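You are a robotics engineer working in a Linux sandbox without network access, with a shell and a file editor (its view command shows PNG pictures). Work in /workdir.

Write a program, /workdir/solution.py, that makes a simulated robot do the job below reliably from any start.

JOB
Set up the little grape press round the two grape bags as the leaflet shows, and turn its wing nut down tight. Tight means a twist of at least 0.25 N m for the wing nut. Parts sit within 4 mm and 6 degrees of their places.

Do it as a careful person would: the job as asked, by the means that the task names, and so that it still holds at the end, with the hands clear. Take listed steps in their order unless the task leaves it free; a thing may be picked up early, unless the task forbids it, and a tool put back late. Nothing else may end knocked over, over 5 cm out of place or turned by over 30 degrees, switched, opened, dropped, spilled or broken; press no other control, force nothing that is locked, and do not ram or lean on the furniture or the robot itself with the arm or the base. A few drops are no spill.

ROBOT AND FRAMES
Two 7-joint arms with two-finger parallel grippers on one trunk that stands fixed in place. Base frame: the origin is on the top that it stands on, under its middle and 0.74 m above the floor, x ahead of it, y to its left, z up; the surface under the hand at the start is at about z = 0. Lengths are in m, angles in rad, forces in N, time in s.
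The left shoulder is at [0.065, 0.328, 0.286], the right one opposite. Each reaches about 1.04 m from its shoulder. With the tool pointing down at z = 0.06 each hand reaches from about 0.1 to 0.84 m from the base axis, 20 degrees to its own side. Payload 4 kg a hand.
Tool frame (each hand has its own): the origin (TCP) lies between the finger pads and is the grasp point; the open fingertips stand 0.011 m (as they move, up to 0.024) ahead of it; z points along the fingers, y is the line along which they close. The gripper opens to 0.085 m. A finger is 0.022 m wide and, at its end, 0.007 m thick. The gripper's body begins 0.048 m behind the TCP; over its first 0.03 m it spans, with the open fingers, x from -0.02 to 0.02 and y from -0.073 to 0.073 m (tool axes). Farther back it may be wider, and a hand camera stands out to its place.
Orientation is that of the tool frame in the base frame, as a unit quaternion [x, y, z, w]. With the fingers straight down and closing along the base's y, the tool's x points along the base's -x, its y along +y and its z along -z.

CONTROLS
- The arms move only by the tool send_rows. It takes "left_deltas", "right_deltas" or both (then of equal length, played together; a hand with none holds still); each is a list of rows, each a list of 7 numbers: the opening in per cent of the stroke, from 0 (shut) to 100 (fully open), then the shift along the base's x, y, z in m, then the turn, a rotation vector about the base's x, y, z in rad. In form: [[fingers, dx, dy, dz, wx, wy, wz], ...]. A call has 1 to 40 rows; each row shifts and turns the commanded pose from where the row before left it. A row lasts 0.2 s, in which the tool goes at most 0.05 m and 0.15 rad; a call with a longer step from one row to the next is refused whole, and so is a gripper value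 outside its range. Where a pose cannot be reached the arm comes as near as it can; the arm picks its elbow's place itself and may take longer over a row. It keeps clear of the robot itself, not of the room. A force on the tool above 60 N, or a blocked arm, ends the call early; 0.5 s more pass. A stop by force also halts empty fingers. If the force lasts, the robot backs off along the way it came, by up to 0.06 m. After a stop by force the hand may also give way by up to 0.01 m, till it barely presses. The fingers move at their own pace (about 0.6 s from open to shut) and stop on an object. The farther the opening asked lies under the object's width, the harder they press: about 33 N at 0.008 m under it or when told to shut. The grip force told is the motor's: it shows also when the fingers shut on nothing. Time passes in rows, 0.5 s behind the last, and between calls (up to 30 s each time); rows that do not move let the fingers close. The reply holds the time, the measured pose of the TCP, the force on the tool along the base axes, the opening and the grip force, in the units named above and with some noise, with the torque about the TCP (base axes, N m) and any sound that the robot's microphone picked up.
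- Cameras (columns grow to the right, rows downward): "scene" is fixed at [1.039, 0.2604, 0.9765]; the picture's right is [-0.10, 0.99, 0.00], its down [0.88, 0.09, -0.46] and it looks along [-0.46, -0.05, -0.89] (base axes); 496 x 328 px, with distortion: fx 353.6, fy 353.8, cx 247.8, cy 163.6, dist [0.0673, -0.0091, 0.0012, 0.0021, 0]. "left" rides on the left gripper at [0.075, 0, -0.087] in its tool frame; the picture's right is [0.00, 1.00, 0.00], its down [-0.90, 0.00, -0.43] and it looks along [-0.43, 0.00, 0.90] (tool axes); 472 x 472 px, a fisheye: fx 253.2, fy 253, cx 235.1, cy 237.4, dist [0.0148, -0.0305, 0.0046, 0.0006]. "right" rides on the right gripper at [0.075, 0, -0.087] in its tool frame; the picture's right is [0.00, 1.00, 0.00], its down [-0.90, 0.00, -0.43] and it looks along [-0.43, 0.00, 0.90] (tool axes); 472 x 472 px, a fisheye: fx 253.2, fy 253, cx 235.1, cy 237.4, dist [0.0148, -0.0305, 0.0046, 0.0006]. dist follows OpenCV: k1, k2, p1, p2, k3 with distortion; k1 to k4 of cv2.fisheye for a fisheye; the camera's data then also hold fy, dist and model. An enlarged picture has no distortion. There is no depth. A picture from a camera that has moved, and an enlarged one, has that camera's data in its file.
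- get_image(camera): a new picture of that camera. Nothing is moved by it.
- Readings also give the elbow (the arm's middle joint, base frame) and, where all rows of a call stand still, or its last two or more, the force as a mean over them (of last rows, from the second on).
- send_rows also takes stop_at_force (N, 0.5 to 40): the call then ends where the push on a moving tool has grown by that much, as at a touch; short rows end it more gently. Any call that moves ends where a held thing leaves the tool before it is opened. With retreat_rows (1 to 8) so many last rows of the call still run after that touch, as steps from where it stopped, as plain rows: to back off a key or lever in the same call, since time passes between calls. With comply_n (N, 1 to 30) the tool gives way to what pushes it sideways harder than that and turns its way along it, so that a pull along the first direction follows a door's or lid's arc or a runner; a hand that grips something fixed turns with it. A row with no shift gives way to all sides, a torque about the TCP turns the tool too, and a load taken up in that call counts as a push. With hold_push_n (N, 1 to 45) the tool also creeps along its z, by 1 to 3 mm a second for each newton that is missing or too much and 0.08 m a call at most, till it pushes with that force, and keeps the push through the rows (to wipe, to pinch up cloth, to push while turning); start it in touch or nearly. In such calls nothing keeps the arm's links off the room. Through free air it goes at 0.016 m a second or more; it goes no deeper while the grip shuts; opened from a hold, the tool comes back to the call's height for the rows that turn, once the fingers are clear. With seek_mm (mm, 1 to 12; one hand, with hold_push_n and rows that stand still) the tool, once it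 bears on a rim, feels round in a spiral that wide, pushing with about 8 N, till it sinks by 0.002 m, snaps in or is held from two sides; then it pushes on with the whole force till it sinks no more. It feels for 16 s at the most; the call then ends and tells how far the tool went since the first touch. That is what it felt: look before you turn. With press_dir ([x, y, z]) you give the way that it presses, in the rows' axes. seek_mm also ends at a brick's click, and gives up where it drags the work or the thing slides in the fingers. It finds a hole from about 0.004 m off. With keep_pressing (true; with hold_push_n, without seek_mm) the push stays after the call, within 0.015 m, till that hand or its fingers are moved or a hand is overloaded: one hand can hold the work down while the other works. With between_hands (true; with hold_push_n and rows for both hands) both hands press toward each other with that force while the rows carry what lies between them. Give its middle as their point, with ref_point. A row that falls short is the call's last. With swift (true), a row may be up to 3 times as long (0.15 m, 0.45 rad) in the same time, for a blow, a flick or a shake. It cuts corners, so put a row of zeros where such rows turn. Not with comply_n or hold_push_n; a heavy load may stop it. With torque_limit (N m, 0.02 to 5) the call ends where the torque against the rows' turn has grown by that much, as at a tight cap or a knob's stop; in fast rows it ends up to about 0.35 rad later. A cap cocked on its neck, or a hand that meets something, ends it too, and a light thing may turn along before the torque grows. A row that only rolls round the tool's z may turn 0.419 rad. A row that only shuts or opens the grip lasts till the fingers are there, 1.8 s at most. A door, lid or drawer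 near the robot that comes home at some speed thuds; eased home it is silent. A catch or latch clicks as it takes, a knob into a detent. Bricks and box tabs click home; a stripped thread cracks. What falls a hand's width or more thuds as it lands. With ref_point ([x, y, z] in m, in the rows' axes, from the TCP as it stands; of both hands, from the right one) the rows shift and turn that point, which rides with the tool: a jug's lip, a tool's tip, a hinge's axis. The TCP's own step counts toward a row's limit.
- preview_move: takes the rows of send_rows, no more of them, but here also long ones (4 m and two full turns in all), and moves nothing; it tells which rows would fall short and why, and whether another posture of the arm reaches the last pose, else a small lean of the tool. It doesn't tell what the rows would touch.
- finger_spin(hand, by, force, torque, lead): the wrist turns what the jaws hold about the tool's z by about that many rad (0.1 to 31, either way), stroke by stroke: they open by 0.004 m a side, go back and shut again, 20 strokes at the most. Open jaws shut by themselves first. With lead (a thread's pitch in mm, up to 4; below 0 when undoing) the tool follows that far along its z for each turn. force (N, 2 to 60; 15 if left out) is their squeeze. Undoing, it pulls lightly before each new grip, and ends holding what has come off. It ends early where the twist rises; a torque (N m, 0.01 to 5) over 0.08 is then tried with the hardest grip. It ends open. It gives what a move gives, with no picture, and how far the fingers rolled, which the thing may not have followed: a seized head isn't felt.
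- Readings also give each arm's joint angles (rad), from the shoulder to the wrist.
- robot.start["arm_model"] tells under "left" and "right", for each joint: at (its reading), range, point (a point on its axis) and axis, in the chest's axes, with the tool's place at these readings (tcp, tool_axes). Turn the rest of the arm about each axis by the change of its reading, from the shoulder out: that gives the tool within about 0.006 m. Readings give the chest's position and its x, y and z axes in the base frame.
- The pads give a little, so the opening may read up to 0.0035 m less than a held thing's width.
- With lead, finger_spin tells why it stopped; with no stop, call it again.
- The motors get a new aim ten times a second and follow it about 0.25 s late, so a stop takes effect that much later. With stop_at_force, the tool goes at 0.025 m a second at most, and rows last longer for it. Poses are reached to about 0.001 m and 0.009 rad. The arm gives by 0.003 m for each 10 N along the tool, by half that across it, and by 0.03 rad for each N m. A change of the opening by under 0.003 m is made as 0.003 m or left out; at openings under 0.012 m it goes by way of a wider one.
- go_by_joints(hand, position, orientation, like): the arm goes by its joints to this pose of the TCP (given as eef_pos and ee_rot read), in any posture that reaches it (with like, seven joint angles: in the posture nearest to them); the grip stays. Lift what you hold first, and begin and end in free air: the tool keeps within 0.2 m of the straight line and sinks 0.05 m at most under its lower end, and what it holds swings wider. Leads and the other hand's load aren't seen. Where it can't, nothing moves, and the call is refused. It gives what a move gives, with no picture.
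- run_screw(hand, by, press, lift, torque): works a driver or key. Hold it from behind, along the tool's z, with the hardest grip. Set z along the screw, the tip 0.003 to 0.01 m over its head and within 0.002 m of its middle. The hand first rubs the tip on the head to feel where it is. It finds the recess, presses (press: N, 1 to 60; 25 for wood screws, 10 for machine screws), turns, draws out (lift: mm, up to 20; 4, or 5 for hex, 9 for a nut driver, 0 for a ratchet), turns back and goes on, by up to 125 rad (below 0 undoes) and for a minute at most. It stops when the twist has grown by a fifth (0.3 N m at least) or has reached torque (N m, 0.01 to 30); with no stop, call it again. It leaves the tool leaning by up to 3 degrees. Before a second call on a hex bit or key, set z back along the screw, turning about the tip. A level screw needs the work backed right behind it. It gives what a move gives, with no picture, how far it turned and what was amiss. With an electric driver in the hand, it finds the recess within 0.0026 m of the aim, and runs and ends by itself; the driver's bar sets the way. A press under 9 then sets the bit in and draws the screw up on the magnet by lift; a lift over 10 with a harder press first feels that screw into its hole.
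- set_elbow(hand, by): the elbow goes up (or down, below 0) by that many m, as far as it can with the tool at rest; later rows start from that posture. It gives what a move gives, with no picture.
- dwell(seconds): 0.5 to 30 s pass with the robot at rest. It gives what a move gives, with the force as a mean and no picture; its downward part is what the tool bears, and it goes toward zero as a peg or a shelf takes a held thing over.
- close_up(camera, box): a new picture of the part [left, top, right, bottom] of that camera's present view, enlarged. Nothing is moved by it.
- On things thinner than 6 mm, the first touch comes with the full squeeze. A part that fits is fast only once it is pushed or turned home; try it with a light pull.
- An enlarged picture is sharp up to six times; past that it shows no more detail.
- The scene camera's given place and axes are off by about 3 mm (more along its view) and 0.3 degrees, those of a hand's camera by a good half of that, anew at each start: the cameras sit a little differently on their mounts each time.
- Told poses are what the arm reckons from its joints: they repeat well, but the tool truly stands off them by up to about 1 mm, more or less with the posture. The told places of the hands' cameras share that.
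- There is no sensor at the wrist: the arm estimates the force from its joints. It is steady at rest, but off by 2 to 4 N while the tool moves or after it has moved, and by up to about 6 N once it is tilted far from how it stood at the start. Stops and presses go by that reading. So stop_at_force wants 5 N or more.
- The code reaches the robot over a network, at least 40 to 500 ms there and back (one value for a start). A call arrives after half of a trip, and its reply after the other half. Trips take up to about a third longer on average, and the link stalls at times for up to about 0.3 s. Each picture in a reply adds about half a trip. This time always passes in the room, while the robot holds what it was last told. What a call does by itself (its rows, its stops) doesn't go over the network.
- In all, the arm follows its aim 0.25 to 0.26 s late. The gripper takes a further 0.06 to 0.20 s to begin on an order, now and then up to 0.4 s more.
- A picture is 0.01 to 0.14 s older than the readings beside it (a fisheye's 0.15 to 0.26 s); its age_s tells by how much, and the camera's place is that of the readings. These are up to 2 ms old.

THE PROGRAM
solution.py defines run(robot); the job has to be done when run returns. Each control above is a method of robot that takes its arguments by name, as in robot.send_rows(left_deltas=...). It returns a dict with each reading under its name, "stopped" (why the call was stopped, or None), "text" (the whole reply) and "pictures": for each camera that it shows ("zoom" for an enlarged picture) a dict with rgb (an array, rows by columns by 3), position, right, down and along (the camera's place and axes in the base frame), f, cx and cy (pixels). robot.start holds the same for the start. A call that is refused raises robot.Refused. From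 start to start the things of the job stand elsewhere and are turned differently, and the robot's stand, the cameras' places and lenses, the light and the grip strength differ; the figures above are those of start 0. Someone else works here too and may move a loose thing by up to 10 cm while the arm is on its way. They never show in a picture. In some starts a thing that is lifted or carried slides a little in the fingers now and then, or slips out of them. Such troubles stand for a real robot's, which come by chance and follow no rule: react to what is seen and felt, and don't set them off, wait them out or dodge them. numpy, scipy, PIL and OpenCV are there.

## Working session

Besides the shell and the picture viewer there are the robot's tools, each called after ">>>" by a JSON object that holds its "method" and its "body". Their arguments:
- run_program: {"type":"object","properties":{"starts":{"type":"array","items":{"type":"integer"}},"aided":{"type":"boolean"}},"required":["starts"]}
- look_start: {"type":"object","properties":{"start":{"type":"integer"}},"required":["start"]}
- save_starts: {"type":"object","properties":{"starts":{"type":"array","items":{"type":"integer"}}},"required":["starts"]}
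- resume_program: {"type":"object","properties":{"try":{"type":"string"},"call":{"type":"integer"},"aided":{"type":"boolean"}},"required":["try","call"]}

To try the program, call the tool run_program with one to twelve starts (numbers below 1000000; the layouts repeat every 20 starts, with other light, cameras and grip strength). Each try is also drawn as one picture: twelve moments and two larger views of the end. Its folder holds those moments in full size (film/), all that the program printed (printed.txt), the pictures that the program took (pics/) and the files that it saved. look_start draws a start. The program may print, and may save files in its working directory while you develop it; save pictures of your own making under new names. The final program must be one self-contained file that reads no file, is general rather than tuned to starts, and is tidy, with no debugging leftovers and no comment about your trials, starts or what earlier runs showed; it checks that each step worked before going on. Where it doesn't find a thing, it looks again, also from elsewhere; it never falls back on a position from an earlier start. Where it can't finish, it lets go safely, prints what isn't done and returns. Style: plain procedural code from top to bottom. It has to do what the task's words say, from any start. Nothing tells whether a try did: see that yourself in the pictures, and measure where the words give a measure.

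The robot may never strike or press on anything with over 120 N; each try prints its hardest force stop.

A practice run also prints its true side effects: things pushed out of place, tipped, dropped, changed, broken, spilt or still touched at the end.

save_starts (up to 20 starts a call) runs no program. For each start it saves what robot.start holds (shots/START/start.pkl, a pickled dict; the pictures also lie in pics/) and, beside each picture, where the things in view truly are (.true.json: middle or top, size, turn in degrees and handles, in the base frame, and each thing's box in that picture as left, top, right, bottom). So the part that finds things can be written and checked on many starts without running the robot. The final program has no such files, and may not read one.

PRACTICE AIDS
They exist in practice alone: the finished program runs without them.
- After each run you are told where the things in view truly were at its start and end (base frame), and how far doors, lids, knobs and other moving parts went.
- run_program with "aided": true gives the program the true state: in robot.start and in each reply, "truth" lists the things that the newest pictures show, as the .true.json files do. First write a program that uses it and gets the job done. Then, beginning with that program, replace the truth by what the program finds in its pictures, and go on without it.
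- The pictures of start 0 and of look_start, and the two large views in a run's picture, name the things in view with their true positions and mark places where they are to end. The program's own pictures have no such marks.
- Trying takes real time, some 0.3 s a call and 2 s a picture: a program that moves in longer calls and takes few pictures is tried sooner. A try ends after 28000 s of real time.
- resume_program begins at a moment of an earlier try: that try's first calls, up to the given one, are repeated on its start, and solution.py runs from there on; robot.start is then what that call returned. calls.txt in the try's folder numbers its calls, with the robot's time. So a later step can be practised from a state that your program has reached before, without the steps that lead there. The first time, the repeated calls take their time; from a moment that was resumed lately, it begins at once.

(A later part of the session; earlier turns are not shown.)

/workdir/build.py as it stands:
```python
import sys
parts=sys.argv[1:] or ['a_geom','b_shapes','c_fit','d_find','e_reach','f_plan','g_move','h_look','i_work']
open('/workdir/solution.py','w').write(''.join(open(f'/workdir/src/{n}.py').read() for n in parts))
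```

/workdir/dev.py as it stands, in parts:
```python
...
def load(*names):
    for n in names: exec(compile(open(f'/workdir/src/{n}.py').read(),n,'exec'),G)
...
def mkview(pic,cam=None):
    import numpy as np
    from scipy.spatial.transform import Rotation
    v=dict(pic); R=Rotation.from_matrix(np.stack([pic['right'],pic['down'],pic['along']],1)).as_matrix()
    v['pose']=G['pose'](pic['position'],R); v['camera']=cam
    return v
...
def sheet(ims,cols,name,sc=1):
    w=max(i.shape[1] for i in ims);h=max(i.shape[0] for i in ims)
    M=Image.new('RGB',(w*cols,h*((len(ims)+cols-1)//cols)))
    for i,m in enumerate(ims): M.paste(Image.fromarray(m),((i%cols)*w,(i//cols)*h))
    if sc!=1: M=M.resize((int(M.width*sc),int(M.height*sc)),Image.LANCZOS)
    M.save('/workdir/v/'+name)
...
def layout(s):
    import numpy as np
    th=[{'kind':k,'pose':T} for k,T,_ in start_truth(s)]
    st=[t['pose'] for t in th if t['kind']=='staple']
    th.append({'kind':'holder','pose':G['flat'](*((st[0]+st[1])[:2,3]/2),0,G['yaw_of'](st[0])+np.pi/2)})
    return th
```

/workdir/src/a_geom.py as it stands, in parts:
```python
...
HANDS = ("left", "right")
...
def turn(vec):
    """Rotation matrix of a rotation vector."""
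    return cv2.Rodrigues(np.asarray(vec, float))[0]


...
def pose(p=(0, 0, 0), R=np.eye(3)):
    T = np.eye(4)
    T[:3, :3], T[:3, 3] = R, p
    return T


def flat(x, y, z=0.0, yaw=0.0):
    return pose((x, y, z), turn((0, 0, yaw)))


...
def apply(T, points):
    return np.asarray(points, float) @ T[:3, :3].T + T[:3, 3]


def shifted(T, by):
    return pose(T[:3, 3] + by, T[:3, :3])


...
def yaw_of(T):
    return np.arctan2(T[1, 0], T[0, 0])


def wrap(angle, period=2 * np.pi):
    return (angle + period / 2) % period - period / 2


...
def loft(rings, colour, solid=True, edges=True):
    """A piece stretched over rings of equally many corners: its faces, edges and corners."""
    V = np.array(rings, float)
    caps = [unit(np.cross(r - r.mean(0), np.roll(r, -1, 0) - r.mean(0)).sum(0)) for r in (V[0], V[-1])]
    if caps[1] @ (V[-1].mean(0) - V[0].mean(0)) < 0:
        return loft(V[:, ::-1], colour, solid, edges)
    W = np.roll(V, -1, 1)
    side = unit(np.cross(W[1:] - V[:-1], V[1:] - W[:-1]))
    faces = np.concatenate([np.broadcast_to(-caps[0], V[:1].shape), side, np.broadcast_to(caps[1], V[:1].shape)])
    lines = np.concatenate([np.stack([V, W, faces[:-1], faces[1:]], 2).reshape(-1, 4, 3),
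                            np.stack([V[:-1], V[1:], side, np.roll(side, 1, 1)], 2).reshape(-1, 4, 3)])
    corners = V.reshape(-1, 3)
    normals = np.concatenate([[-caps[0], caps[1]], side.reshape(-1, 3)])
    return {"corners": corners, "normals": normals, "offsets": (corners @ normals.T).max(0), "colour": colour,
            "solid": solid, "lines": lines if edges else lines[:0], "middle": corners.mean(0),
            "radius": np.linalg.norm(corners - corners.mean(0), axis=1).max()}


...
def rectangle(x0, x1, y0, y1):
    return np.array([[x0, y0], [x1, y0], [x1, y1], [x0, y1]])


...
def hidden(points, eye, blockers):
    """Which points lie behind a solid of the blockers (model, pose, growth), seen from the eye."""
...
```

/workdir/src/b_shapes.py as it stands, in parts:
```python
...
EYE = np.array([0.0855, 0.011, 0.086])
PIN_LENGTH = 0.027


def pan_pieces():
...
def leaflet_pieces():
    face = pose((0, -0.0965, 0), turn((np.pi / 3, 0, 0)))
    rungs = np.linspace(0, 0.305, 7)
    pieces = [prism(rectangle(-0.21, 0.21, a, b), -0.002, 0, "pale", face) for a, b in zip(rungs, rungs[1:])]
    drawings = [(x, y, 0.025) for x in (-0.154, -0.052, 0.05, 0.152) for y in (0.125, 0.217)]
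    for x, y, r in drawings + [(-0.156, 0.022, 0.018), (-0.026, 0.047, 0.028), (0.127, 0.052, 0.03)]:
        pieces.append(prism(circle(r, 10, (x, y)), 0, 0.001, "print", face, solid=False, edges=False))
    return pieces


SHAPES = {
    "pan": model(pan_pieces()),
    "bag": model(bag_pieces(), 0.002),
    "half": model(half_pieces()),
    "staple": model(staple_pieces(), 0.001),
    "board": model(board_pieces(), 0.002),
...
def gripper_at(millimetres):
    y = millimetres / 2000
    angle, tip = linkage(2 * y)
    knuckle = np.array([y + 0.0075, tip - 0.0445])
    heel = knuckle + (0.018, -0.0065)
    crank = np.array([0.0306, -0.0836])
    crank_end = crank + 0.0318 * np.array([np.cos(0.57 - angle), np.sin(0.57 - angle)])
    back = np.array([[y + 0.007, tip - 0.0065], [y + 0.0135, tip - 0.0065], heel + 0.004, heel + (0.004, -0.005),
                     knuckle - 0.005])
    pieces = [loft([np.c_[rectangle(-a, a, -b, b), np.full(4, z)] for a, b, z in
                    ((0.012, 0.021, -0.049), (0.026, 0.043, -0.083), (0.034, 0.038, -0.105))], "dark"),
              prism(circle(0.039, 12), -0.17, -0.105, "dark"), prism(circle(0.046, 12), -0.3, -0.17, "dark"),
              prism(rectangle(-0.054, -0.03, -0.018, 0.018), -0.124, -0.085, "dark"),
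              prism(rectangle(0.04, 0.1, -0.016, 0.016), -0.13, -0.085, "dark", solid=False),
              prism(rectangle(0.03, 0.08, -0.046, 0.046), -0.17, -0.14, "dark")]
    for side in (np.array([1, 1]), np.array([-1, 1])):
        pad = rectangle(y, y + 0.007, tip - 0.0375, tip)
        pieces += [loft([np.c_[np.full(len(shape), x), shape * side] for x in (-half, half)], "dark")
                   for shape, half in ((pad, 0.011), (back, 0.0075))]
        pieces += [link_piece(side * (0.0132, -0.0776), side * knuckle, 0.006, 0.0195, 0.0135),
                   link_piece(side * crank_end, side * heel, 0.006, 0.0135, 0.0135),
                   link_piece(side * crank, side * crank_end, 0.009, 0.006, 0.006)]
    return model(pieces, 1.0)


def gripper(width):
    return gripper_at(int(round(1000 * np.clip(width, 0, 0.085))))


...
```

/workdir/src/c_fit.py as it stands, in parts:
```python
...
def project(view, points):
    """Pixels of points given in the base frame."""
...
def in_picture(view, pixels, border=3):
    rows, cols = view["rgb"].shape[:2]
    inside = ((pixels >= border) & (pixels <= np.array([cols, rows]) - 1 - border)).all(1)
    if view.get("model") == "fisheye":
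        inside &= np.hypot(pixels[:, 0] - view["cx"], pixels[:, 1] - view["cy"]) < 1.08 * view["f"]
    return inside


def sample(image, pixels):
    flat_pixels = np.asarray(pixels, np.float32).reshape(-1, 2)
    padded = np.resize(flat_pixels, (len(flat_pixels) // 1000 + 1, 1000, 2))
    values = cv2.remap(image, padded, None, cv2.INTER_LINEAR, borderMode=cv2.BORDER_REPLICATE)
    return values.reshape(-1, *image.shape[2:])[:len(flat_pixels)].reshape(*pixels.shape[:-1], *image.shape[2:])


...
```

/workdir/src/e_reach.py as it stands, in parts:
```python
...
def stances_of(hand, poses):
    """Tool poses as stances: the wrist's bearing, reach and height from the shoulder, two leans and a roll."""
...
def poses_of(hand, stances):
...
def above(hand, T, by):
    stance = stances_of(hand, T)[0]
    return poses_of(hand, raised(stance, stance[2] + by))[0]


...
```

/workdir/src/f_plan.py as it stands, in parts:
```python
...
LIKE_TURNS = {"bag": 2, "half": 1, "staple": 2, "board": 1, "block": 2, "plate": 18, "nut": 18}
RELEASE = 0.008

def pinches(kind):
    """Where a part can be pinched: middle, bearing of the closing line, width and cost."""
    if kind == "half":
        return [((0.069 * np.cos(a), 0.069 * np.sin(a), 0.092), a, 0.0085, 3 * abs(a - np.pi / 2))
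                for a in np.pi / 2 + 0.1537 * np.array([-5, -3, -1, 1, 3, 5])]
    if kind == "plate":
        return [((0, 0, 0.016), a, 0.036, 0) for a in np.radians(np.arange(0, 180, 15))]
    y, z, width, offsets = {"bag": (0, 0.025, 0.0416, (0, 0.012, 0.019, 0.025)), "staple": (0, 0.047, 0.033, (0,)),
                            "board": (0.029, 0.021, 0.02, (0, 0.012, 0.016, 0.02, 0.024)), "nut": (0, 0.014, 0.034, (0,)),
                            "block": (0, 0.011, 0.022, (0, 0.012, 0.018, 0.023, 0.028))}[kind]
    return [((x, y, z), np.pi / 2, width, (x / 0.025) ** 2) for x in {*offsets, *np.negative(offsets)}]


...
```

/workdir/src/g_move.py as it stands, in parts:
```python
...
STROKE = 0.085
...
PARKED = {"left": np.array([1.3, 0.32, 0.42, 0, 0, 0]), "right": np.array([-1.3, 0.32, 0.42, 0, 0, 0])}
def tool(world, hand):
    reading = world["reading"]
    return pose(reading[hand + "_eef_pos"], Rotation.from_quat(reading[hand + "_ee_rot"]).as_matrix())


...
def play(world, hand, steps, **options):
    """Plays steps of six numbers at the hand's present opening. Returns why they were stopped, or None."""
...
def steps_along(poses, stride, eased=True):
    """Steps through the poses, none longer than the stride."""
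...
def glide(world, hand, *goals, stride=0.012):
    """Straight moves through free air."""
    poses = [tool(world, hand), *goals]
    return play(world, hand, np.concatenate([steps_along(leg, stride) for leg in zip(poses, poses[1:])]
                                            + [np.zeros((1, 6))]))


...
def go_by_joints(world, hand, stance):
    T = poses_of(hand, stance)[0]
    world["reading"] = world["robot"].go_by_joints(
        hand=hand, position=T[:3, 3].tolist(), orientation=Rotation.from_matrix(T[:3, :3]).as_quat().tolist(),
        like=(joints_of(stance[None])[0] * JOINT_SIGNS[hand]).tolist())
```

```bash
cd /workdir && python - <<'E'
s=open('src/b_shapes.py').read()
old=s[s.index("    back = np.array([[y + 0.007"):s.index("    pieces = [loft([np.c_[rectangle(-a, a, -b, b)")]
s=s.replace(old,'''    back = rectangle(y + 0.007, y + 0.013, tip - 0.04, tip - 0.0065)
    bridge = np.array([[y + 0.007, tip - 0.038], [y + 0.013, tip - 0.038], heel + 0.004, heel + (0.004, -0.005),
                       knuckle - 0.005])
''')
s=s.replace("((pad, 0.011), (back, 0.0075))]","((pad, 0.011), (back, 0.0075), (bridge, 0.0075))]")
open('src/b_shapes.py','w').write(s)
s=open('src/f_plan.py').read()
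s=s.replace('"bag": (0, 0.025,','"bag": (0, 0.029,').replace("RELEASE = 0.008","RELEASE = 0.006")
open('src/f_plan.py','w').write(s)
E
(python t_plan.py 0 1 2 3 4 5 6 7 8 9 > /tmp/a.txt &  python t_plan.py 10 11 12 13 14 15 16 17 18 19 > /tmp/b.txt; wait); cat /tmp/a.txt /tmp/b.txt
```

```text
0 21s bag:r1.8/s23/a11 bag:l2.6/s23/a11 hal:l1.2/s6/a24 hal:l1.2/s6/a24 sta:l0.7/s0/a0 sta:l0.7/s0/a0 boa:l4.3/s15/a11/d0 boa:l4.3/s15/a11/d0 blo:l4.3/s17/a6 blo:l4.3/s17/a6 blo:l1.5/s22/a6 blo:l2.4/s21/a18 pla:r0.2/s0/a0 nut:l0.0/s0/a0
1 26s bag:l1.8/s23/a11 bag:l2.6/s23/a11 hal:l1.2/s14/a24 hal:l1.2/s6/a24 sta:l0.7/s0/a0 sta:l0.7/s0/a0 boa:l4.3/s15/a11/d0 boa:l4.3/s15/a11/d0 blo:l3.7/s17/a6 blo:l4.3/s17/a6 blo:l1.5/s22/a6 blo:l1.5/s27/a6 pla:l0.2/s0/a0 nut:l0.0/s0/a0
2 20s bag:r1.8/s23/a11 bag:l3.4/s22/a24 hal:l1.2/s6/a24 hal:r1.7/s6/a24 sta:l0.7/s0/a0 sta:l1.3/s3/a29 boa:l4.3/s15/a11/d0 boa:l5.5/s15/a11/d0 blo:l3.7/s17/a6 blo:r3.7/s17/a6 blo:l1.5/s22/a6 blo:l2.0/s27/a6 pla:l0.3/s0/a0 nut:l0.0/s0/a0
3 23s bag:r1.6/s22/a11 bag:l2.6/s23/a11 hal:l1.2/s14/a24 hal:l1.3/s7/a18 sta:l0.7/s0/a0 sta:l0.7/s0/a0 boa:l4.3/s15/a11/d0 boa:l4.3/s15/a11/d0 blo:l4.4/s17/a11 blo:l4.4/s17/a11 blo:l1.5/s22/a6 blo:l2.4/s21/a18 pla:l0.2/s0/a0 nut:l0.0/s0/a0
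4 28s bag:l1.7/s22/a11 bag:l2.6/s23/a11 hal:l1.2/s14/a24 hal:l1.2/s6/a24 sta:l0.7/s0/a0 sta:l0.7/s0/a0 boa:l4.3/s15/a11/d0 boa:l4.3/s15/a11/d0 blo:l3.7/s17/a6 blo:l4.3/s17/a6 blo:l1.5/s22/a6 blo:l1.7/s27/a6 pla:l0.9/s0/a11 nut:l0.5/s0/a0
5 22s bag:l1.6/s22/a11 bag:l2.4/s22/a11 hal:l1.2/s14/a24 hal:l1.2/s6/a24 sta:l0.7/s0/a0 sta:l0.7/s0/a0 boa:r4.3/s15/a11/d0 boa:l4.3/s15/a11/d0 blo:l4.3/s17/a6 blo:l4.7/s17/a6 blo:r1.9/s27/a6 blo:r7.3/s27/a48 pla:r1.6/s0/a18 nut:l0.0/s0/a0
6 28s bag:r1.8/s23/a11 bag:l3.1/s24/a11 hal:l1.2/s14/a24 hal:l1.2/s6/a24 sta:l0.7/s0/a0 sta:l1.4/s2/a11 boa:l4.3/s15/a11/d0 boa:l4.3/s15/a11/d0 blo:l4.4/s17/a11 blo:l4.4/s17/a11 blo:l1.5/s22/a6 blo:l1.5/s22/a6 pla:l0.2/s0/a0 nut:l0.0/s0/a0
7 20s bag:r1.8/s23/a11 bag:r3.7/s23/a24 hal:l1.2/s14/a24 hal:r2.7/s4/a36 sta:r0.9/s0/a11 sta:l1.9/s3/a29 boa:r4.3/s15/a11/d0 boa:l9.4/s15/a18/d10 blo:r4.4/s17/a11 blo:r4.4/s17/a11 blo:l1.8/s27/a6 blo:l2.9/s26/a24 pla:l0.9/s0/a11 nut:l0.0/s0/a0
8 27s bag:r2.3/s24/a11 bag:l2.6/s23/a11 hal:l1.2/s6/a24 hal:l1.3/s6/a24 sta:l0.7/s0/a0 sta:l0.7/s0/a0 boa:l4.3/s15/a11/d0 boa:l4.3/s15/a11/d0 blo:l4.3/s17/a6 blo:l4.3/s17/a6 blo:l1.5/s22/a6 block:NONE[0.843 0.433] pla:l1.1/s0/a18 nut:l0.0/s0/a0
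9 25s bag:r1.8/s23/a11 bag:l2.6/s21/a18 hal:l1.2/s6/a24 hal:l1.2/s6/a24 sta:l0.7/s0/a0 sta:l0.7/s0/a0 boa:l4.3/s15/a11/d0 boa:l4.3/s15/a11/d0 blo:l4.3/s17/a6 blo:l4.3/s17/a6 blo:l1.5/s22/a6 blo:l1.5/s22/a6 pla:l0.2/s0/a0 nut:l0.0/s0/a0
10 29s bag:l2.3/s24/a11 bag:l2.6/s23/a11 hal:l1.2/s6/a24 hal:l1.2/s6/a24 sta:l0.7/s0/a0 sta:l0.7/s0/a0 boa:l4.3/s15/a11/d0 board:NONE[0.822 0.41 ] blo:l4.3/s17/a6 blo:l4.3/s17/a6 blo:l1.5/s22/a6 blo:l1.5/s22/a6 pla:l2.4/s0/a24 nut:l0.0/s0/a0
11 26s bag:l1.6/s22/a11 bag:l2.6/s23/a11 hal:l1.2/s14/a24 hal:l1.2/s14/a24 sta:l0.7/s0/a0 sta:l0.7/s0/a0 boa:l4.3/s15/a11/d0 boa:l4.3/s15/a11/d0 blo:l4.4/s17/a11 blo:l4.4/s17/a11 blo:l1.5/s22/a6 block:NONE[0.521 0.25 ] pla:l0.9/s0/a11 nut:l0.0/s0/a0
12 23s bag:r1.8/s23/a11 bag:l3.4/s20/a29 hal:l1.2/s6/a24 hal:l1.6/s6/a24 sta:l0.7/s0/a0 sta:l0.7/s0/a0 boa:l4.3/s15/a11/d0 boa:l5.0/s15/a11/d5 blo:l3.7/s17/a6 blo:l3.7/s17/a6 blo:l1.5/s22/a6 blo:l1.6/s27/a6 pla:l0.2/s0/a0 nut:l0.0/s0/a0
13 25s bag:r1.8/s23/a11 bag:l2.6/s23/a11 hal:l1.2/s6/a24 hal:l1.2/s6/a24 sta:l0.7/s0/a0 sta:l0.7/s0/a0 boa:l4.3/s15/a11/d0 boa:l4.3/s15/a11/d0 blo:l3.7/s17/a6 blo:l3.7/s17/a6 blo:l1.5/s22/a6 blo:l1.5/s22/a6 pla:l0.2/s0/a0 nut:l0.0/s0/a0
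14 25s bag:l1.6/s22/a11 bag:l3.1/s22/a24 hal:l1.2/s6/a24 hal:l1.2/s14/a24 sta:l0.7/s0/a0 sta:l0.7/s0/a0 boa:l4.3/s15/a11/d0 boa:l4.4/s15/a11/d0 blo:l4.3/s17/a6 blo:l4.4/s17/a11 blo:l1.5/s22/a6 blo:l3.7/s27/a6 pla:l0.8/s0/a6 nut:l0.0/s0/a0
15 24s bag:l1.8/s23/a11 bag:r2.6/s23/a11 hal:l1.2/s6/a24 hal:l1.5/s6/a24 sta:l0.7/s0/a0 sta:l0.7/s0/a0 boa:l4.3/s15/a11/d0 boa:l4.8/s15/a11/d5 blo:l3.7/s17/a6 blo:r3.7/s17/a6 blo:l1.5/s22/a6 blo:l1.6/s27/a6 pla:l0.2/s0/a0 nut:l0.0/s0/a0
16 25s bag:l1.6/s22/a11 bag:r2.6/s23/a11 hal:l1.2/s14/a24 hal:l1.2/s6/a24 sta:r0.7/s0/a0 sta:l0.7/s0/a0 boa:r4.3/s15/a11/d0 boa:l4.3/s15/a11/d0 blo:r3.7/s17/a6 blo:l3.7/s17/a6 blo:r1.5/s22/a6 blo:r1.5/s22/a6 pla:r0.4/s0/a0 nut:l0.0/s0/a0
17 24s bag:l1.8/s23/a11 bag:l2.6/s23/a11 hal:l1.2/s14/a24 hal:l1.2/s6/a24 sta:l0.7/s0/a0 sta:l0.7/s0/a0 boa:l4.3/s15/a11/d0 boa:l4.3/s15/a11/d0 blo:r4.4/s17/a11 blo:l4.4/s17/a11 blo:l1.5/s22/a6 blo:l1.5/s22/a6 pla:l0.2/s0/a0 nut:l0.0/s0/a0
18 28s bag:l1.8/s23/a11 bag:l2.6/s21/a18 hal:r1.2/s6/a24 hal:r1.2/s6/a24 sta:l0.7/s0/a0 sta:l0.7/s0/a0 boa:l4.3/s15/a11/d0 boa:l4.3/s15/a11/d0 blo:l4.3/s17/a6 blo:l4.3/s17/a6 blo:l1.5/s22/a6 blo:l1.5/s22/a6 pla:l0.9/s0/a11 nut:l0.0/s0/a0
19 24s bag:l1.8/s23/a11 bag:r2.6/s21/a18 hal:l1.2/s14/a24 hal:l1.2/s14/a24 sta:l0.7/s0/a0 sta:l0.7/s0/a0 boa:l4.3/s15/a11/d0 boa:l4.5/s15/a11/d0 blo:l4.3/s17/a6 blo:l4.3/s17/a6 blo:l1.5/s22/a6 blo:l1.5/s22/a6 pla:l0.2/s0/a0 nut:l0.4/s0/a0
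```

```bash
cd /workdir && python - <<'E'
s=open('src/a_geom.py').read()
s=s.replace('''"solid": solid, "lines": lines if edges else lines[:0], "middle": corners.mean(0),''','''"solid": solid, "rings": V, "lines": lines if edges else lines[:0], "middle": corners.mean(0),''')
open('src/a_geom.py','w').write(s)
E
cat > src/d_find.py <<'E'


# ---------------------------------------------------------------- finding things by colour and outline

# log(red / green), log(blue / green) and log(green), each against the table's, and how much they spread
COLOURS = {"table": ((0, 0, -0.15), (0.06, 0.05, 0.45)), "red": ((0.95, -0.14, -0.6), (0.16, 0.08, 0.6)),
           "purple": ((0.6, 0.08, -0.5), (0.13, 0.06, 0.6)), "wood": ((0.48, -0.39, -0.3), (0.09, 0.09, 0.55)),
           "yellow": ((0.48, -0.9, 0), (0.12, 0.18, 0.55)), "dark": ((0.19, -0.11, -0.8), (0.07, 0.06, 0.35)),
           "pale": ((0.24, -0.19, 0.25), (0.06, 0.07, 0.3))}
CODES = {name: code for code, name in enumerate(COLOURS)}
LOOKS = {"pan": ("red",), "bag": ("purple",), "half": ("wood", "dark"), "staple": ("yellow",), "board": ("wood",),
         "block": ("wood",), "plate": ("dark",), "nut": ("red",), "holder": ("wood", "yellow")}
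YAWS = {"pan": range(0, 360, 6), "half": range(0, 360, 10), "board": range(0, 360, 10), "plate": (0,)}
TABLE_LOW, TABLE_CELL, TABLE_SIZE = np.array([-0.35, -0.9]), 0.005, (290, 400)


def colours_at(view, points):
    """The code of the colour that a view shows at each point; -1 outside of the picture."""
    if "shades" not in view:
        rgb = cv2.GaussianBlur(view["rgb"].astype(np.float32), (0, 0), 0.6) + 4
        blue = rgb[(rgb[..., 2] > 1.25 * rgb[..., 0]) & (rgb[..., 1] > 40)]
        red, green, blue = np.moveaxis(np.log(rgb / (np.median(blue, 0) if len(blue) else 100)), 2, 0)
        view["shades"] = np.dstack([red - green, blue - green, green])
    pixels = project(view, points.reshape(-1, 3))
    shades = sample(view["shades"], pixels)
    codes = np.argmin([(((shades - mean) / spread) ** 2).sum(1) for mean, spread in np.float32(list(COLOURS.values()))], 0)
    return np.where(in_picture(view, pixels), codes, -1).reshape(points.shape[:-1])


def ground_grid(low, cell, size):
    return np.dstack([low + cell * np.moveaxis(np.mgrid[:size[0], :size[1]], 0, 2), np.zeros(size)])


def from_above(view, grid, blockers=()):
    """The colours of a view laid out over the table top; -1 where a known thing hides it."""
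    codes, coarse = colours_at(view, grid), grid[1::3, 1::3]
    covered = hidden(coarse.reshape(-1, 3), view["pose"][:3, 3], [*blockers, *view["blockers"]])
    covered = cv2.resize(covered.reshape(coarse.shape[:2]).astype(np.float32), codes.shape[::-1])
    return np.where(covered > 0.2, -1, codes)


def shadow(shape, T, eye, cell):
    """A model's outline as it covers the table from the eye: a mask, and the place of its first cell."""
    def cast(points):
        points = apply(T, points)
        return eye[:2] + (points[:, :2] - eye[:2]) * eye[2] / np.maximum(eye[2] - points[:, 2:], 0.3 * eye[2])

    pieces = [piece for piece in shape["pieces"] if piece["colour"] not in (None, "pale")]
    corners = cast(np.concatenate([piece["corners"] for piece in pieces]))
    low = corners.min(0) - 6 * cell
    mask = np.zeros((np.ptp(corners, axis=0) / cell).astype(int) + 13, np.uint8)
    for piece in pieces:
        for ring in [piece["corners"]] if piece["solid"] else piece["rings"]:
            cells = np.rint(16 * (cast(ring) - low)[:, ::-1] / cell).astype(np.int32)
            cv2.fillPoly(mask, [cv2.convexHull(cells) if piece["solid"] else cells], 1, shift=4)
    return mask, low


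def match_blob(kind, rests, eye, codes, blob, low, cell):
    """Poses in which a part would explain a patch of its colour: score, pose and the cells that it claims."""
    shape, own = SHAPES[kind], np.isin(codes, [CODES[name] for name in LOOKS[kind]])
    cases = [own, codes == CODES["table"], codes == -1, codes == CODES["pale"]]
    inside = np.select(cases, [1, -1, 0, -0.5], -0.2).astype(np.float32)
    around = np.select(cases, [-1, 1, 0, 0], 0.8 if kind == "staple" else 0.4).astype(np.float32)
    spot, found = low + cell * blob.mean(0), []
    for rest, yaw in itertools.product(rests, YAWS.get(kind, range(0, 180, 10))):
        T = flat(0, 0, 0, np.radians(yaw)) @ rest
        middle = apply(T, shape["middle"] * (1, 1, 0.5 if kind == "pan" else 1))
        shrink = 1 - middle[2] / eye[2]
        T = shifted(T, np.r_[eye[:2] + (spot - eye[:2]) * shrink - middle[:2], 0])
        mask, corner = shadow(shape, T, eye, cell)
        if not 0.12 < len(blob) / mask.sum() < 25:
            continue
        core = cv2.erode(mask, np.ones((2, 2), np.uint8)) if mask.sum() > 60 else mask
        band = cv2.dilate(mask, np.ones((7, 7), np.uint8)) - mask
        slack = np.maximum(np.ptp(blob, axis=0) - mask.shape, 0) // 2 + np.array(mask.shape) // 4 + 3
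        a = np.maximum(np.rint((corner - low) / cell).astype(int) - slack, 0)
        window = tuple(slice(i, i + n) for i, n in zip(a, mask.shape + 2 * slack))
        if (np.array(inside[window].shape) < mask.shape).any():
            continue
        scores = sum(cv2.matchTemplate(signs[window], weights.astype(np.float32) / (2 * weights.sum()), cv2.TM_CCORR)
                     for signs, weights in ((inside, core), (around, band)))
        at = a + np.unravel_index(scores.argmax(), scores.shape)
        cells = tuple((np.argwhere(mask) + at).T)
        found.append((scores.max(), kind, shifted(T, np.r_[(low + cell * at - corner) * shrink, 0]),
                      tuple(index[own[cells]] for index in cells)))
    return found


def find_things(view, wanted, centre, size, cell, blockers=()):
    """What a view shows, out to size from the centre, of the wanted kinds (each with the ways that it may rest)."""
    low, count = np.asarray(centre)[:2] - size, int(2 * size / cell)
    codes, guesses = from_above(view, ground_grid(low, cell, (count, count)), blockers), []
    near_table = cv2.dilate((codes == CODES["table"]).astype(np.uint8), np.ones((int(0.06 / cell),) * 2, np.uint8))
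    for kind, rests in wanted.items():
        patches = cv2.morphologyEx((codes == CODES[LOOKS[kind][0]]).astype(np.uint8), cv2.MORPH_OPEN, np.ones((2, 2)))
        patches = cv2.morphologyEx(patches, cv2.MORPH_CLOSE, np.ones((5, 5) if kind == "half" else (2, 2)))
        _, labels, stats, _ = cv2.connectedComponentsWithStats(patches)
        for label in np.flatnonzero(stats[1:, cv2.CC_STAT_AREA] * cell ** 2 > 0.02 * SHAPES[kind]["radius"] ** 2 + 1e-4):
            blob = np.argwhere(labels == label + 1)
            if near_table[tuple(blob.T)].mean() > (0.3 if kind == "pan" else 0.6):
                guesses += match_blob(kind, rests, view["pose"][:3, 3], codes, blob, low, cell)
    claimed, found = np.zeros((2, *codes.shape), bool), []
    for score, kind, T, cells in sorted(guesses, key=lambda guess: -guess[0]):
        taken = claimed[int(kind == "staple")]
        if score > 0.4 and len(cells[0]) and taken[cells].mean() < 0.25:
            taken[cells] = True
            found.append({"kind": kind, "pose": T, "score": float(score)})
    return found


def table_seen(view):
    """The cells of the table map in which a view shows bare table."""
    return from_above(view, ground_grid(TABLE_LOW, TABLE_CELL, TABLE_SIZE)) == CODES["table"]


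def on_table(table, points):
    cells = np.clip(np.rint((points[..., :2] - TABLE_LOW) / TABLE_CELL).astype(int), 0, np.array(TABLE_SIZE) - 1)
    return table[cells[..., 0], cells[..., 1]]


def find_leaflet(views, table):
    """The leaflet: a pale sheet with rows of drawings that rises from a straight line on the table."""
    def placed(guesses, points):
        c, s = np.cos(guesses[:, 2:]), np.sin(guesses[:, 2:])
        return np.dstack([guesses[:, :1] + c * points[:, 0] - s * points[:, 1],
                          guesses[:, 1:2] + s * points[:, 0] + c * points[:, 1], 0 * c + points[:, 2]])

    def on_foot(guesses):
        front, back = (placed(guesses, np.c_[np.linspace(-0.19, 0.19, 7), np.full(7, y), np.zeros(7)])
                       for y in (-0.115, -0.08))
        return on_table(table, front).mean(1) - on_table(table, back).mean(1)

    def rated(guesses):
        total = on_foot(guesses)
        for view in views:
            paper, ink = (colours_at(view, placed(guesses, points)) for points in (blanks, drawings))
            total += 0.5 * ((paper == CODES["pale"]).mean(1) - (paper == CODES["table"]).mean(1)
                            + np.isin(ink, (CODES["red"], CODES["wood"])).mean(1)
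                            - np.isin(ink, (CODES["pale"], CODES["table"])).mean(1))
        return total

    drawings = np.array([piece["middle"] for piece in SHAPES["leaflet"]["pieces"] if piece["colour"] == "print"])
    blanks = apply(LEAFLET_FACE, [(x, y, 0) for x in (-0.2, -0.103, 0, 0.1, 0.2) for y in (0.015, 0.11, 0.2, 0.295)])
    guesses = np.mgrid[-0.15:0.9:0.015, -0.7:0.9:0.015, 0:2 * np.pi:np.pi / 30].reshape(3, -1).T
    guesses = guesses[np.argsort(-on_foot(guesses))[:8000]]
    for step in (0.007, 0.003):
        best = guesses[np.argsort(-rated(guesses))[:12]]
        guesses = (best[:, None] + np.mgrid[-2:3, -2:3, -2:3].reshape(3, -1).T * (step, step, 4 * step)).reshape(-1, 3)
    scores = rated(guesses)
    x, y, yaw = guesses[scores.argmax()]
    return {"kind": "leaflet", "pose": flat(x, y, 0, yaw), "score": scores.max()}
E
python - <<'E'
s=open('/workdir/src/b_shapes.py').read()
s=s.replace("    face = pose((0, -0.0965, 0), turn((np.pi / 3, 0, 0)))\n","").replace('"pale", face)','"pale", LEAFLET_FACE)').replace('"print", face,','"print", LEAFLET_FACE,')
s=s.replace("PIN_LENGTH = 0.027\n","PIN_LENGTH = 0.027\nLEAFLET_FACE = pose((0, -0.0965, 0), turn((np.pi / 3, 0, 0)))\n")
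open('/workdir/src/b_shapes.py','w').write(s)
E
cat > src/x_survey.py <<'E'


def run(robot):
    import pickle
    world={"robot":robot,"reading":robot.start,"opening":{h:STROKE for h in HANDS}}
    for h in HANDS:
        glide(world,h,above(h,tool(world,h),0.41-tool(world,h)[2,3]),stride=.045)
    for h in HANDS:
        go_by_joints(world,h,PARKED[h])
    log=[('scene',robot.get_image(camera='scene')['pictures']['scene'],None)]
    for h,S in (('left',[(0.9,.52),(0.2,.56),(-0.5,.52),(-.7,.3)]),('right',[(-0.4,.48),(0.5,.52),(0.9,.3)])):
        for b,r in S+[PARKED[h][:2]]:
            way=poses_of(h,np.linspace(stances_of(h,tool(world,h))[0],[b,r,.42,0,0,0],30))
            play(world,h,np.r_[steps_along(way,.045),np.zeros((1,6))])
            if abs(b)<1.2: log.append((h,robot.get_image(camera=h)['pictures'][h],tool(world,h)))
            if h=='right' and abs(b-.9)<.01: break
    pickle.dump(log,open('survey.pkl','wb'))
E
python build.py a_geom b_shapes c_fit e_reach f_plan g_move x_survey
```

```text
(no output)
```

>>> {"method": "run_program", "body": {"starts": [2,6,7,10,16,5]}}

```text
start 2: the program ran to its end; ended at 52 s after 20 calls; force stops 0; side effects: none; picture: runs/010_start2/film.png
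truly, at the start (base frame, m): press pan middle [0.305, 0.293, 0.105], turned 97.0 degrees; basket half middle [0.105, 0.074, 0.05], turned -89.0 degrees; staple middle [0.48, 0.258, 0.033], turned -180.0 degrees; grape bag middle [0.267, 0.095, 0.025], turned 75.0 degrees; press board middle [0.292, -0.074, 0.015], turned -99.0 degrees; press block middle [0.426, 0.085, 0.011], turned -107.0 degrees; press block middle [0.403, -0.065, 0.011], turned 36.0 degrees; basket half middle [0.155, 0.527, 0.05], turned 86.0 degrees; staple middle [0.48, 0.342, 0.033], turned -180.0 degrees; grape bag middle [0.378, 0.534, 0.025], turned 14.0 degrees; press board middle [0.387, 0.675, 0.015], turned 64.0 degrees; press block middle [0.505, 0.442, 0.011], turned -110.0 degrees; press block middle [0.502, 0.678, 0.011], turned -36.0 degrees; thrust plate middle [0.141, -0.132, 0.013], turned -26.0 degrees; wing nut middle [0.21, 0.739, 0.017], turned -29.0 degrees
truly, at the end (base frame, m): press pan middle [0.305, 0.293, 0.105], turned 97.0 degrees; basket half middle [0.105, 0.074, 0.05], turned -89.0 degrees; staple middle [0.48, 0.258, 0.033], turned -180.0 degrees; grape bag middle [0.267, 0.095, 0.025], turned 75.0 degrees; press board middle [0.292, -0.074, 0.015], turned -99.0 degrees; press block middle [0.426, 0.085, 0.011], turned -107.0 degrees; press block middle [0.403, -0.065, 0.011], turned 36.0 degrees; basket half middle [0.155, 0.527, 0.05], turned 86.0 degrees; staple middle [0.48, 0.342, 0.033], turned -180.0 degrees; grape bag middle [0.378, 0.534, 0.025], turned 14.0 degrees; press board middle [0.387, 0.675, 0.015], turned 64.0 degrees; press block middle [0.505, 0.442, 0.011], turned -110.0 degrees; press block middle [0.502, 0.678, 0.011], turned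 -36.0 degrees; thrust plate middle [0.141, -0.132, 0.013], turned -26.0 degrees; wing nut middle [0.21, 0.739, 0.017], turned -29.0 degrees; leaflet middle [0.001, 0.654, 0.133], turned 90.0 degrees

start 6: the program ran to its end; ended at 46 s after 20 calls; force stops 0; side effects: none; picture: runs/010_start6/film.png
truly, at the start (base frame, m): press pan middle [0.363, 0.289, 0.105], turned 178.0 degrees; basket half middle [0.266, 0.048, 0.05], turned -83.0 degrees; staple middle [0.58, 0.258, 0.033], turned -180.0 degrees; grape bag middle [0.419, 0.087, 0.025], turned -122.0 degrees; press board middle [0.461, -0.05, 0.015], turned 97.0 degrees; press block middle [0.533, 0.174, 0.011], turned -50.0 degrees; press block middle [0.574, -0.001, 0.011], turned -125.0 degrees; basket half middle [0.318, 0.658, 0.05], turned -90.0 degrees; staple middle [0.58, 0.342, 0.033], turned -180.0 degrees; grape bag middle [0.418, 0.519, 0.025], turned -123.0 degrees; press board middle [0.489, 0.655, 0.015], turned -91.0 degrees; press block middle [0.582, 0.482, 0.011], turned 52.0 degrees; press block middle [0.618, 0.634, 0.011], turned -96.0 degrees; thrust plate middle [0.198, -0.138, 0.013], turned -83.0 degrees; wing nut middle [0.393, 0.817, 0.017], turned 128.0 degrees; leaflet middle [0.073, 0.629, 0.133], turned 92.0 degrees
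truly, at the end (base frame, m): press pan middle [0.363, 0.289, 0.105], turned 178.0 degrees; basket half middle [0.266, 0.048, 0.05], turned -83.0 degrees; staple middle [0.58, 0.258, 0.033], turned -180.0 degrees; grape bag middle [0.419, 0.087, 0.025], turned -122.0 degrees; press board middle [0.461, -0.05, 0.015], turned 97.0 degrees; press block middle [0.533, 0.174, 0.011], turned -50.0 degrees; press block middle [0.574, -0.001, 0.011], turned -125.0 degrees; basket half middle [0.318, 0.658, 0.05], turned -90.0 degrees; staple middle [0.58, 0.342, 0.033], turned -180.0 degrees; grape bag middle [0.418, 0.519, 0.025], turned -123.0 degrees; press board middle [0.489, 0.655, 0.015], turned -91.0 degrees; press block middle [0.582, 0.482, 0.011], turned 52.0 degrees; press block middle [0.618, 0.634, 0.011], turned -96.0 degrees; thrust plate middle [0.198, -0.138, 0.013], turned -83.0 degrees; wing nut middle [0.393, 0.817, 0.017], turned 128.0 degrees; leaflet middle [0.073, 0.629, 0.133], turned 92.0 degrees

start 7: the program ran to its end; ended at 47 s after 20 calls; force stops 0; side effects: none; picture: runs/010_start7/film.png
truly, at the start (base frame, m): press pan middle [0.258, 0.287, 0.105], turned 94.0 degrees; basket half middle [0.198, 0.045, 0.05], turned -107.0 degrees; staple middle [0.48, 0.258, 0.033], turned 180.0 degrees; grape bag middle [0.455, 0.084, 0.025], turned 26.0 degrees; press board middle [0.347, -0.079, 0.015], turned 142.0 degrees; press block middle [0.515, -0.069, 0.011], turned -94.0 degrees; press block middle [0.347, 0.066, 0.011], turned 90.0 degrees; basket half middle [0.169, 0.547, 0.05], turned 93.0 degrees; staple middle [0.48, 0.342, 0.033], turned 180.0 degrees; grape bag middle [0.358, 0.469, 0.025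], turned 71.0 degrees; press board middle [0.41, 0.644, 0.015], turned -105.0 degrees; press block middle [0.483, 0.491, 0.011], turned 72.0 degrees; press block middle [0.276, 0.538, 0.011], turned -70.0 degrees; thrust plate middle [0.075, -0.16, 0.013], turned 31.0 degrees; wing nut middle [0.189, 0.774, 0.017], turned 173.0 degrees
truly, at the end (base frame, m): press pan middle [0.258, 0.287, 0.105], turned 94.0 degrees; basket half middle [0.198, 0.045, 0.05], turned -107.0 degrees; staple middle [0.48, 0.258, 0.033], turned 180.0 degrees; grape bag middle [0.455, 0.084, 0.025], turned 26.0 degrees; press board middle [0.347, -0.079, 0.015], turned 142.0 degrees; press block middle [0.515, -0.069, 0.011], turned -94.0 degrees; press block middle [0.347, 0.066, 0.011], turned 90.0 degrees; basket half middle [0.169, 0.547, 0.05], turned 93.0 degrees; staple middle [0.48, 0.342, 0.033], turned 180.0 degrees; grape bag middle [0.358, 0.469, 0.025], turned 71.0 degrees; press board middle [0.41, 0.644, 0.015], turned -105.0 degrees; press block middle [0.483, 0.491, 0.011], turned 72.0 degrees; press block middle [0.276, 0.538, 0.011], turned -70.0 degrees; thrust plate middle [0.075, -0.16, 0.013], turned 31.0 degrees; wing nut middle [0.189, 0.774, 0.017], turned 173.0 degrees; leaflet middle [-0.026, 0.608, 0.133], turned 93.0 degrees

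start 10: the program ran to its end; ended at 56 s after 20 calls; force stops 0; side effects: none; picture: runs/010_start10/film.png
truly, at the start (base frame, m): press pan middle [0.433, 0.067, 0.105], turned 47.0 degrees; basket half middle [0.18, -0.034, 0.05], turned 16.0 degrees; staple middle [0.522, -0.086, 0.033], turned 135.0 degrees; grape bag middle [0.425, -0.159, 0.025], turned 154.0 degrees; press board middle [0.227, -0.238, 0.015], turned -125.0 degrees; press block middle [0.314, -0.173, 0.011], turned 127.0 degrees; press block middle [0.281, -0.329, 0.011], turned 46.0 degrees; basket half middle [0.518, 0.296, 0.05], turned 103.0 degrees; staple middle [0.581, -0.027, 0.033], turned 135.0 degrees; grape bag middle [0.62, 0.166, 0.025], turned 167.0 degrees; press board middle [0.79, 0.403, 0.015], turned 103.0 degrees; press block middle [0.652, 0.039, 0.011], turned -136.0 degrees; press block middle [0.726, 0.142, 0.011], turned -133.0 degrees; thrust plate middle [-0.047, -0.236, 0.013], turned -90.0 degrees; wing nut middle [0.635, 0.456, 0.017], turned -55.0 degrees; leaflet middle [0.396, 0.518, 0.133], turned 42.0 degrees
truly, at the end (base frame, m): press pan middle [0.433, 0.067, 0.105], turned 47.0 degrees; basket half middle [0.18, -0.034, 0.05], turned 16.0 degrees; staple middle [0.522, -0.086, 0.033], turned 135.0 degrees; grape bag middle [0.425, -0.159, 0.025], turned 154.0 degrees; press board middle [0.227, -0.238, 0.015], turned -125.0 degrees; press block middle [0.314, -0.173, 0.011], turned 127.0 degrees; press block middle [0.281, -0.329, 0.011], turned 46.0 degrees; basket half middle [0.518, 0.296, 0.05], turned 103.0 degrees; staple middle [0.581, -0.027, 0.033], turned 135.0 degrees; grape bag middle [0.62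, 0.166, 0.025], turned 167.0 degrees; press board middle [0.79, 0.403, 0.015], turned 103.0 degrees; press block middle [0.652, 0.039, 0.011], turned -136.0 degrees; press block middle [0.726, 0.142, 0.011], turned -133.0 degrees; thrust plate middle [-0.047, -0.236, 0.013], turned -90.0 degrees; wing nut middle [0.635, 0.456, 0.017], turned -55.0 degrees; leaflet middle [0.396, 0.518, 0.133], turned 42.0 degrees

start 16: the program ran to its end; ended at 53 s after 20 calls; force stops 0; side effects: none; picture: runs/010_start16/film.png
truly, at the start (base frame, m): press pan middle [0.409, -0.095, 0.105], turned 87.0 degrees; basket half middle [0.269, -0.339, 0.05], turned -75.0 degrees; staple middle [0.58, -0.142, 0.033], turned -180.0 degrees; grape bag middle [0.405, -0.292, 0.025], turned 30.0 degrees; press board middle [0.465, -0.427, 0.015], turned 101.0 degrees; press block middle [0.584, -0.39, 0.011], turned 159.0 degrees; press block middle [0.407, -0.601, 0.011], turned -151.0 degrees; basket half middle [0.355, 0.138, 0.05], turned 74.0 degrees; staple middle [0.58, -0.058, 0.033], turned -180.0 degrees; grape bag middle [0.567, 0.323, 0.025], turned 59.0 degrees; press board middle [0.471, 0.235, 0.015], turned 89.0 degrees; press block middle [0.544, 0.112, 0.011], turned -171.0 degrees; press block middle [0.322, 0.29, 0.011], turned 139.0 degrees; thrust plate middle [0.313, -0.506, 0.013], turned -174.0 degrees; wing nut middle [0.449, 0.4, 0.017], turned 19.0 degrees; leaflet middle [0.157, 0.051, 0.133], turned 91.0 degrees
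truly, at the end (base frame, m): press pan middle [0.409, -0.095, 0.105], turned 87.0 degrees; basket half middle [0.269, -0.339, 0.05], turned -75.0 degrees; staple middle [0.58, -0.142, 0.033], turned -180.0 degrees; grape bag middle [0.405, -0.292, 0.025], turned 30.0 degrees; press board middle [0.465, -0.427, 0.015], turned 101.0 degrees; press block middle [0.584, -0.39, 0.011], turned 159.0 degrees; press block middle [0.407, -0.601, 0.011], turned -151.0 degrees; basket half middle [0.355, 0.138, 0.05], turned 74.0 degrees; staple middle [0.58, -0.058, 0.033], turned -180.0 degrees; grape bag middle [0.567, 0.323, 0.025], turned 59.0 degrees; press board middle [0.471, 0.235, 0.015], turned 89.0 degrees; press block middle [0.544, 0.112, 0.011], turned -171.0 degrees; press block middle [0.322, 0.29, 0.011], turned 139.0 degrees; thrust plate middle [0.313, -0.506, 0.013], turned -174.0 degrees; wing nut middle [0.449, 0.4, 0.017], turned 19.0 degrees; leaflet middle [0.157, 0.051, 0.133], turned 91.0 degrees

start 5: the program ran to its end; ended at 50 s after 20 calls; force stops 0; side effects: none; picture: runs/010_start5/film.png
truly, at the start (base frame, m): press pan middle [0.399, 0.136, 0.105], turned -132.0 degrees; basket half middle [0.174, 0.033, 0.05], turned -153.0 degrees; staple middle [0.522, -0.086, 0.033], turned 135.0 degrees; grape bag middle [0.252, -0.075, 0.025], turned 34.0 degrees; press board middle [0.357, -0.192, 0.015], turned 133.0 degrees; press block middle [0.329, -0.005, 0.011], turned -45.0 degrees; press block middle [0.486, -0.021, 0.011], turned -122.0 degrees; basket half middle [0.538, 0.37, 0.05], turned 62.0 degrees; staple middle [0.581, -0.027, 0.033], turned 135.0 degrees; grape bag middle [0.716, 0.431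, 0.025], turned -164.0 degrees; press board middle [0.76, 0.322, 0.015], turned -111.0 degrees; press block middle [0.662, 0.151, 0.011], turned 152.0 degrees; press block middle [0.802, 0.198, 0.011], turned -105.0 degrees; thrust plate middle [-0.074, -0.181, 0.013], turned -159.0 degrees; wing nut middle [0.647, 0.541, 0.017], turned -89.0 degrees; leaflet middle [0.375, 0.518, 0.133], turned 49.0 degrees
truly, at the end (base frame, m): press pan middle [0.399, 0.136, 0.105], turned -132.0 degrees; basket half middle [0.174, 0.033, 0.05], turned -153.0 degrees; staple middle [0.522, -0.086, 0.033], turned 135.0 degrees; grape bag middle [0.252, -0.075, 0.025], turned 34.0 degrees; press board middle [0.357, -0.192, 0.015], turned 133.0 degrees; press block middle [0.329, -0.005, 0.011], turned -45.0 degrees; press block middle [0.486, -0.021, 0.011], turned -122.0 degrees; basket half middle [0.538, 0.37, 0.05], turned 62.0 degrees; staple middle [0.581, -0.027, 0.033], turned 135.0 degrees; grape bag middle [0.716, 0.431, 0.025], turned -164.0 degrees; press board middle [0.76, 0.322, 0.015], turned -111.0 degrees; press block middle [0.662, 0.151, 0.011], turned 152.0 degrees; press block middle [0.802, 0.198, 0.011], turned -105.0 degrees; thrust plate middle [-0.074, -0.181, 0.013], turned -159.0 degrees; wing nut middle [0.647, 0.541, 0.017], turned -89.0 degrees; leaflet middle [0.375, 0.518, 0.133], turned 49.0 degrees
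```

```bash
ls /workdir/runs
```

```text
002_start1
003_start0
004_start1
005_start0
006_start0
007_start0
008_start1
009_start0
010_start10
010_start16
010_start2
010_start5
010_start6
010_start7
```

```bash
cd /workdir && cat > t_find.py <<'E'
from dev import *
load('a_geom','b_shapes','c_fit','d_find','e_reach','f_plan'); globals().update(G)
np.set_printoptions(precision=3,suppress=True,linewidth=160)
W={k:[np.eye(4)] for k in LOOKS};W['staple']=[flat(0,0,.004)]
PAL=np.array([[40,90,200],[230,30,30],[160,30,200],[170,110,40],[255,255,0],[70,70,70],[230,230,230],[0,0,0]],np.uint8)
SYM={'bag':180,'block':180,'staple':180,'holder':180,'nut':180,'plate':1}
ims=[]
for s in map(int,sys.argv[1:]):
    log=pickle.load(open(f'runs/010_start{s}/survey.pkl','rb'));th=layout(s);table=0;views=[];best={}
    for cam,pic,T in log:
        v=mkview(pic,cam);v['blockers']=[(gripper(.085),T,.003)] if T is not None else [];views.append(v);t0=time.time()
        c=(0.4,0.15) if T is None else T[:2,3];size=.75 if T is None else .45
        F=find_things(v,W,c,size,.0025,[(SHAPES['robot'],np.eye(4),0)]);table=table+table_seen(v).astype(int);bad=[]
        for f in F:
            m=apply(f['pose'],SHAPES[f['kind']]['middle'])
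            d=[(np.linalg.norm(m-apply(t['pose'],SHAPES[f['kind']]['middle'])),i) for i,t in enumerate(th) if t['kind']==f['kind']]
            e,i=min(d);a=abs(np.degrees(wrap(yaw_of(f['pose'])-yaw_of(th[i]['pose']),np.radians(SYM.get(f['kind'],360)))))
            if e<.015 and a<15: best.setdefault(i,[]).append((round(f['score'],2),round(e*1000),round(a)))
            else: bad.append('%s %.2f %s e%d a%d'%(f['kind'],f['score'],m[:2],e*1000,a))
        print(s,cam,'%.1fs'%(time.time()-t0),len(F),bad)
        if s==int(sys.argv[1]): ims.append(cv2.resize(PAL[from_above(v,ground_grid(np.asarray(c)-size,.0025,(int(2*size/.0025),)*2))],(400,400)))
    print(' '.join('%s%s'%(t['kind'][:3],max(best.get(i,[()]))) for i,t in enumerate(th)))
    t0=time.time();L=find_leaflet(views,table>0);print('leaflet',L['score'],L['pose'][:2,3],np.degrees(yaw_of(L['pose'])),time.time()-t0,[(t['pose'][:2,3],np.degrees(yaw_of(t['pose']))) for t in th if t['kind']=='leaflet'])
sheet(ims,4,'a.png')
E
python t_find.py 10 2
```

```text
Traceback (most recent call last):
  File "/workdir/t_find.py", line 13, in <module>
    F=find_things(v,W,c,size,.0025,[(SHAPES['robot'],np.eye(4),0)]);table=table+table_seen(v).astype(int);bad=[]
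  File "d_find", line 102, in find_things
  File "d_find", line 81, in match_blob
  File "d_find", line 81, in <genexpr>
cv2.error: OpenCV(4.12.0) /io/opencv/modules/imgproc/src/templmatch.cpp:1168: error: (-215:Assertion failed) (depth == CV_8U || depth == CV_32F) && type == _templ.type() && _img.dims() <= 2 in function 'matchTemplate'
```

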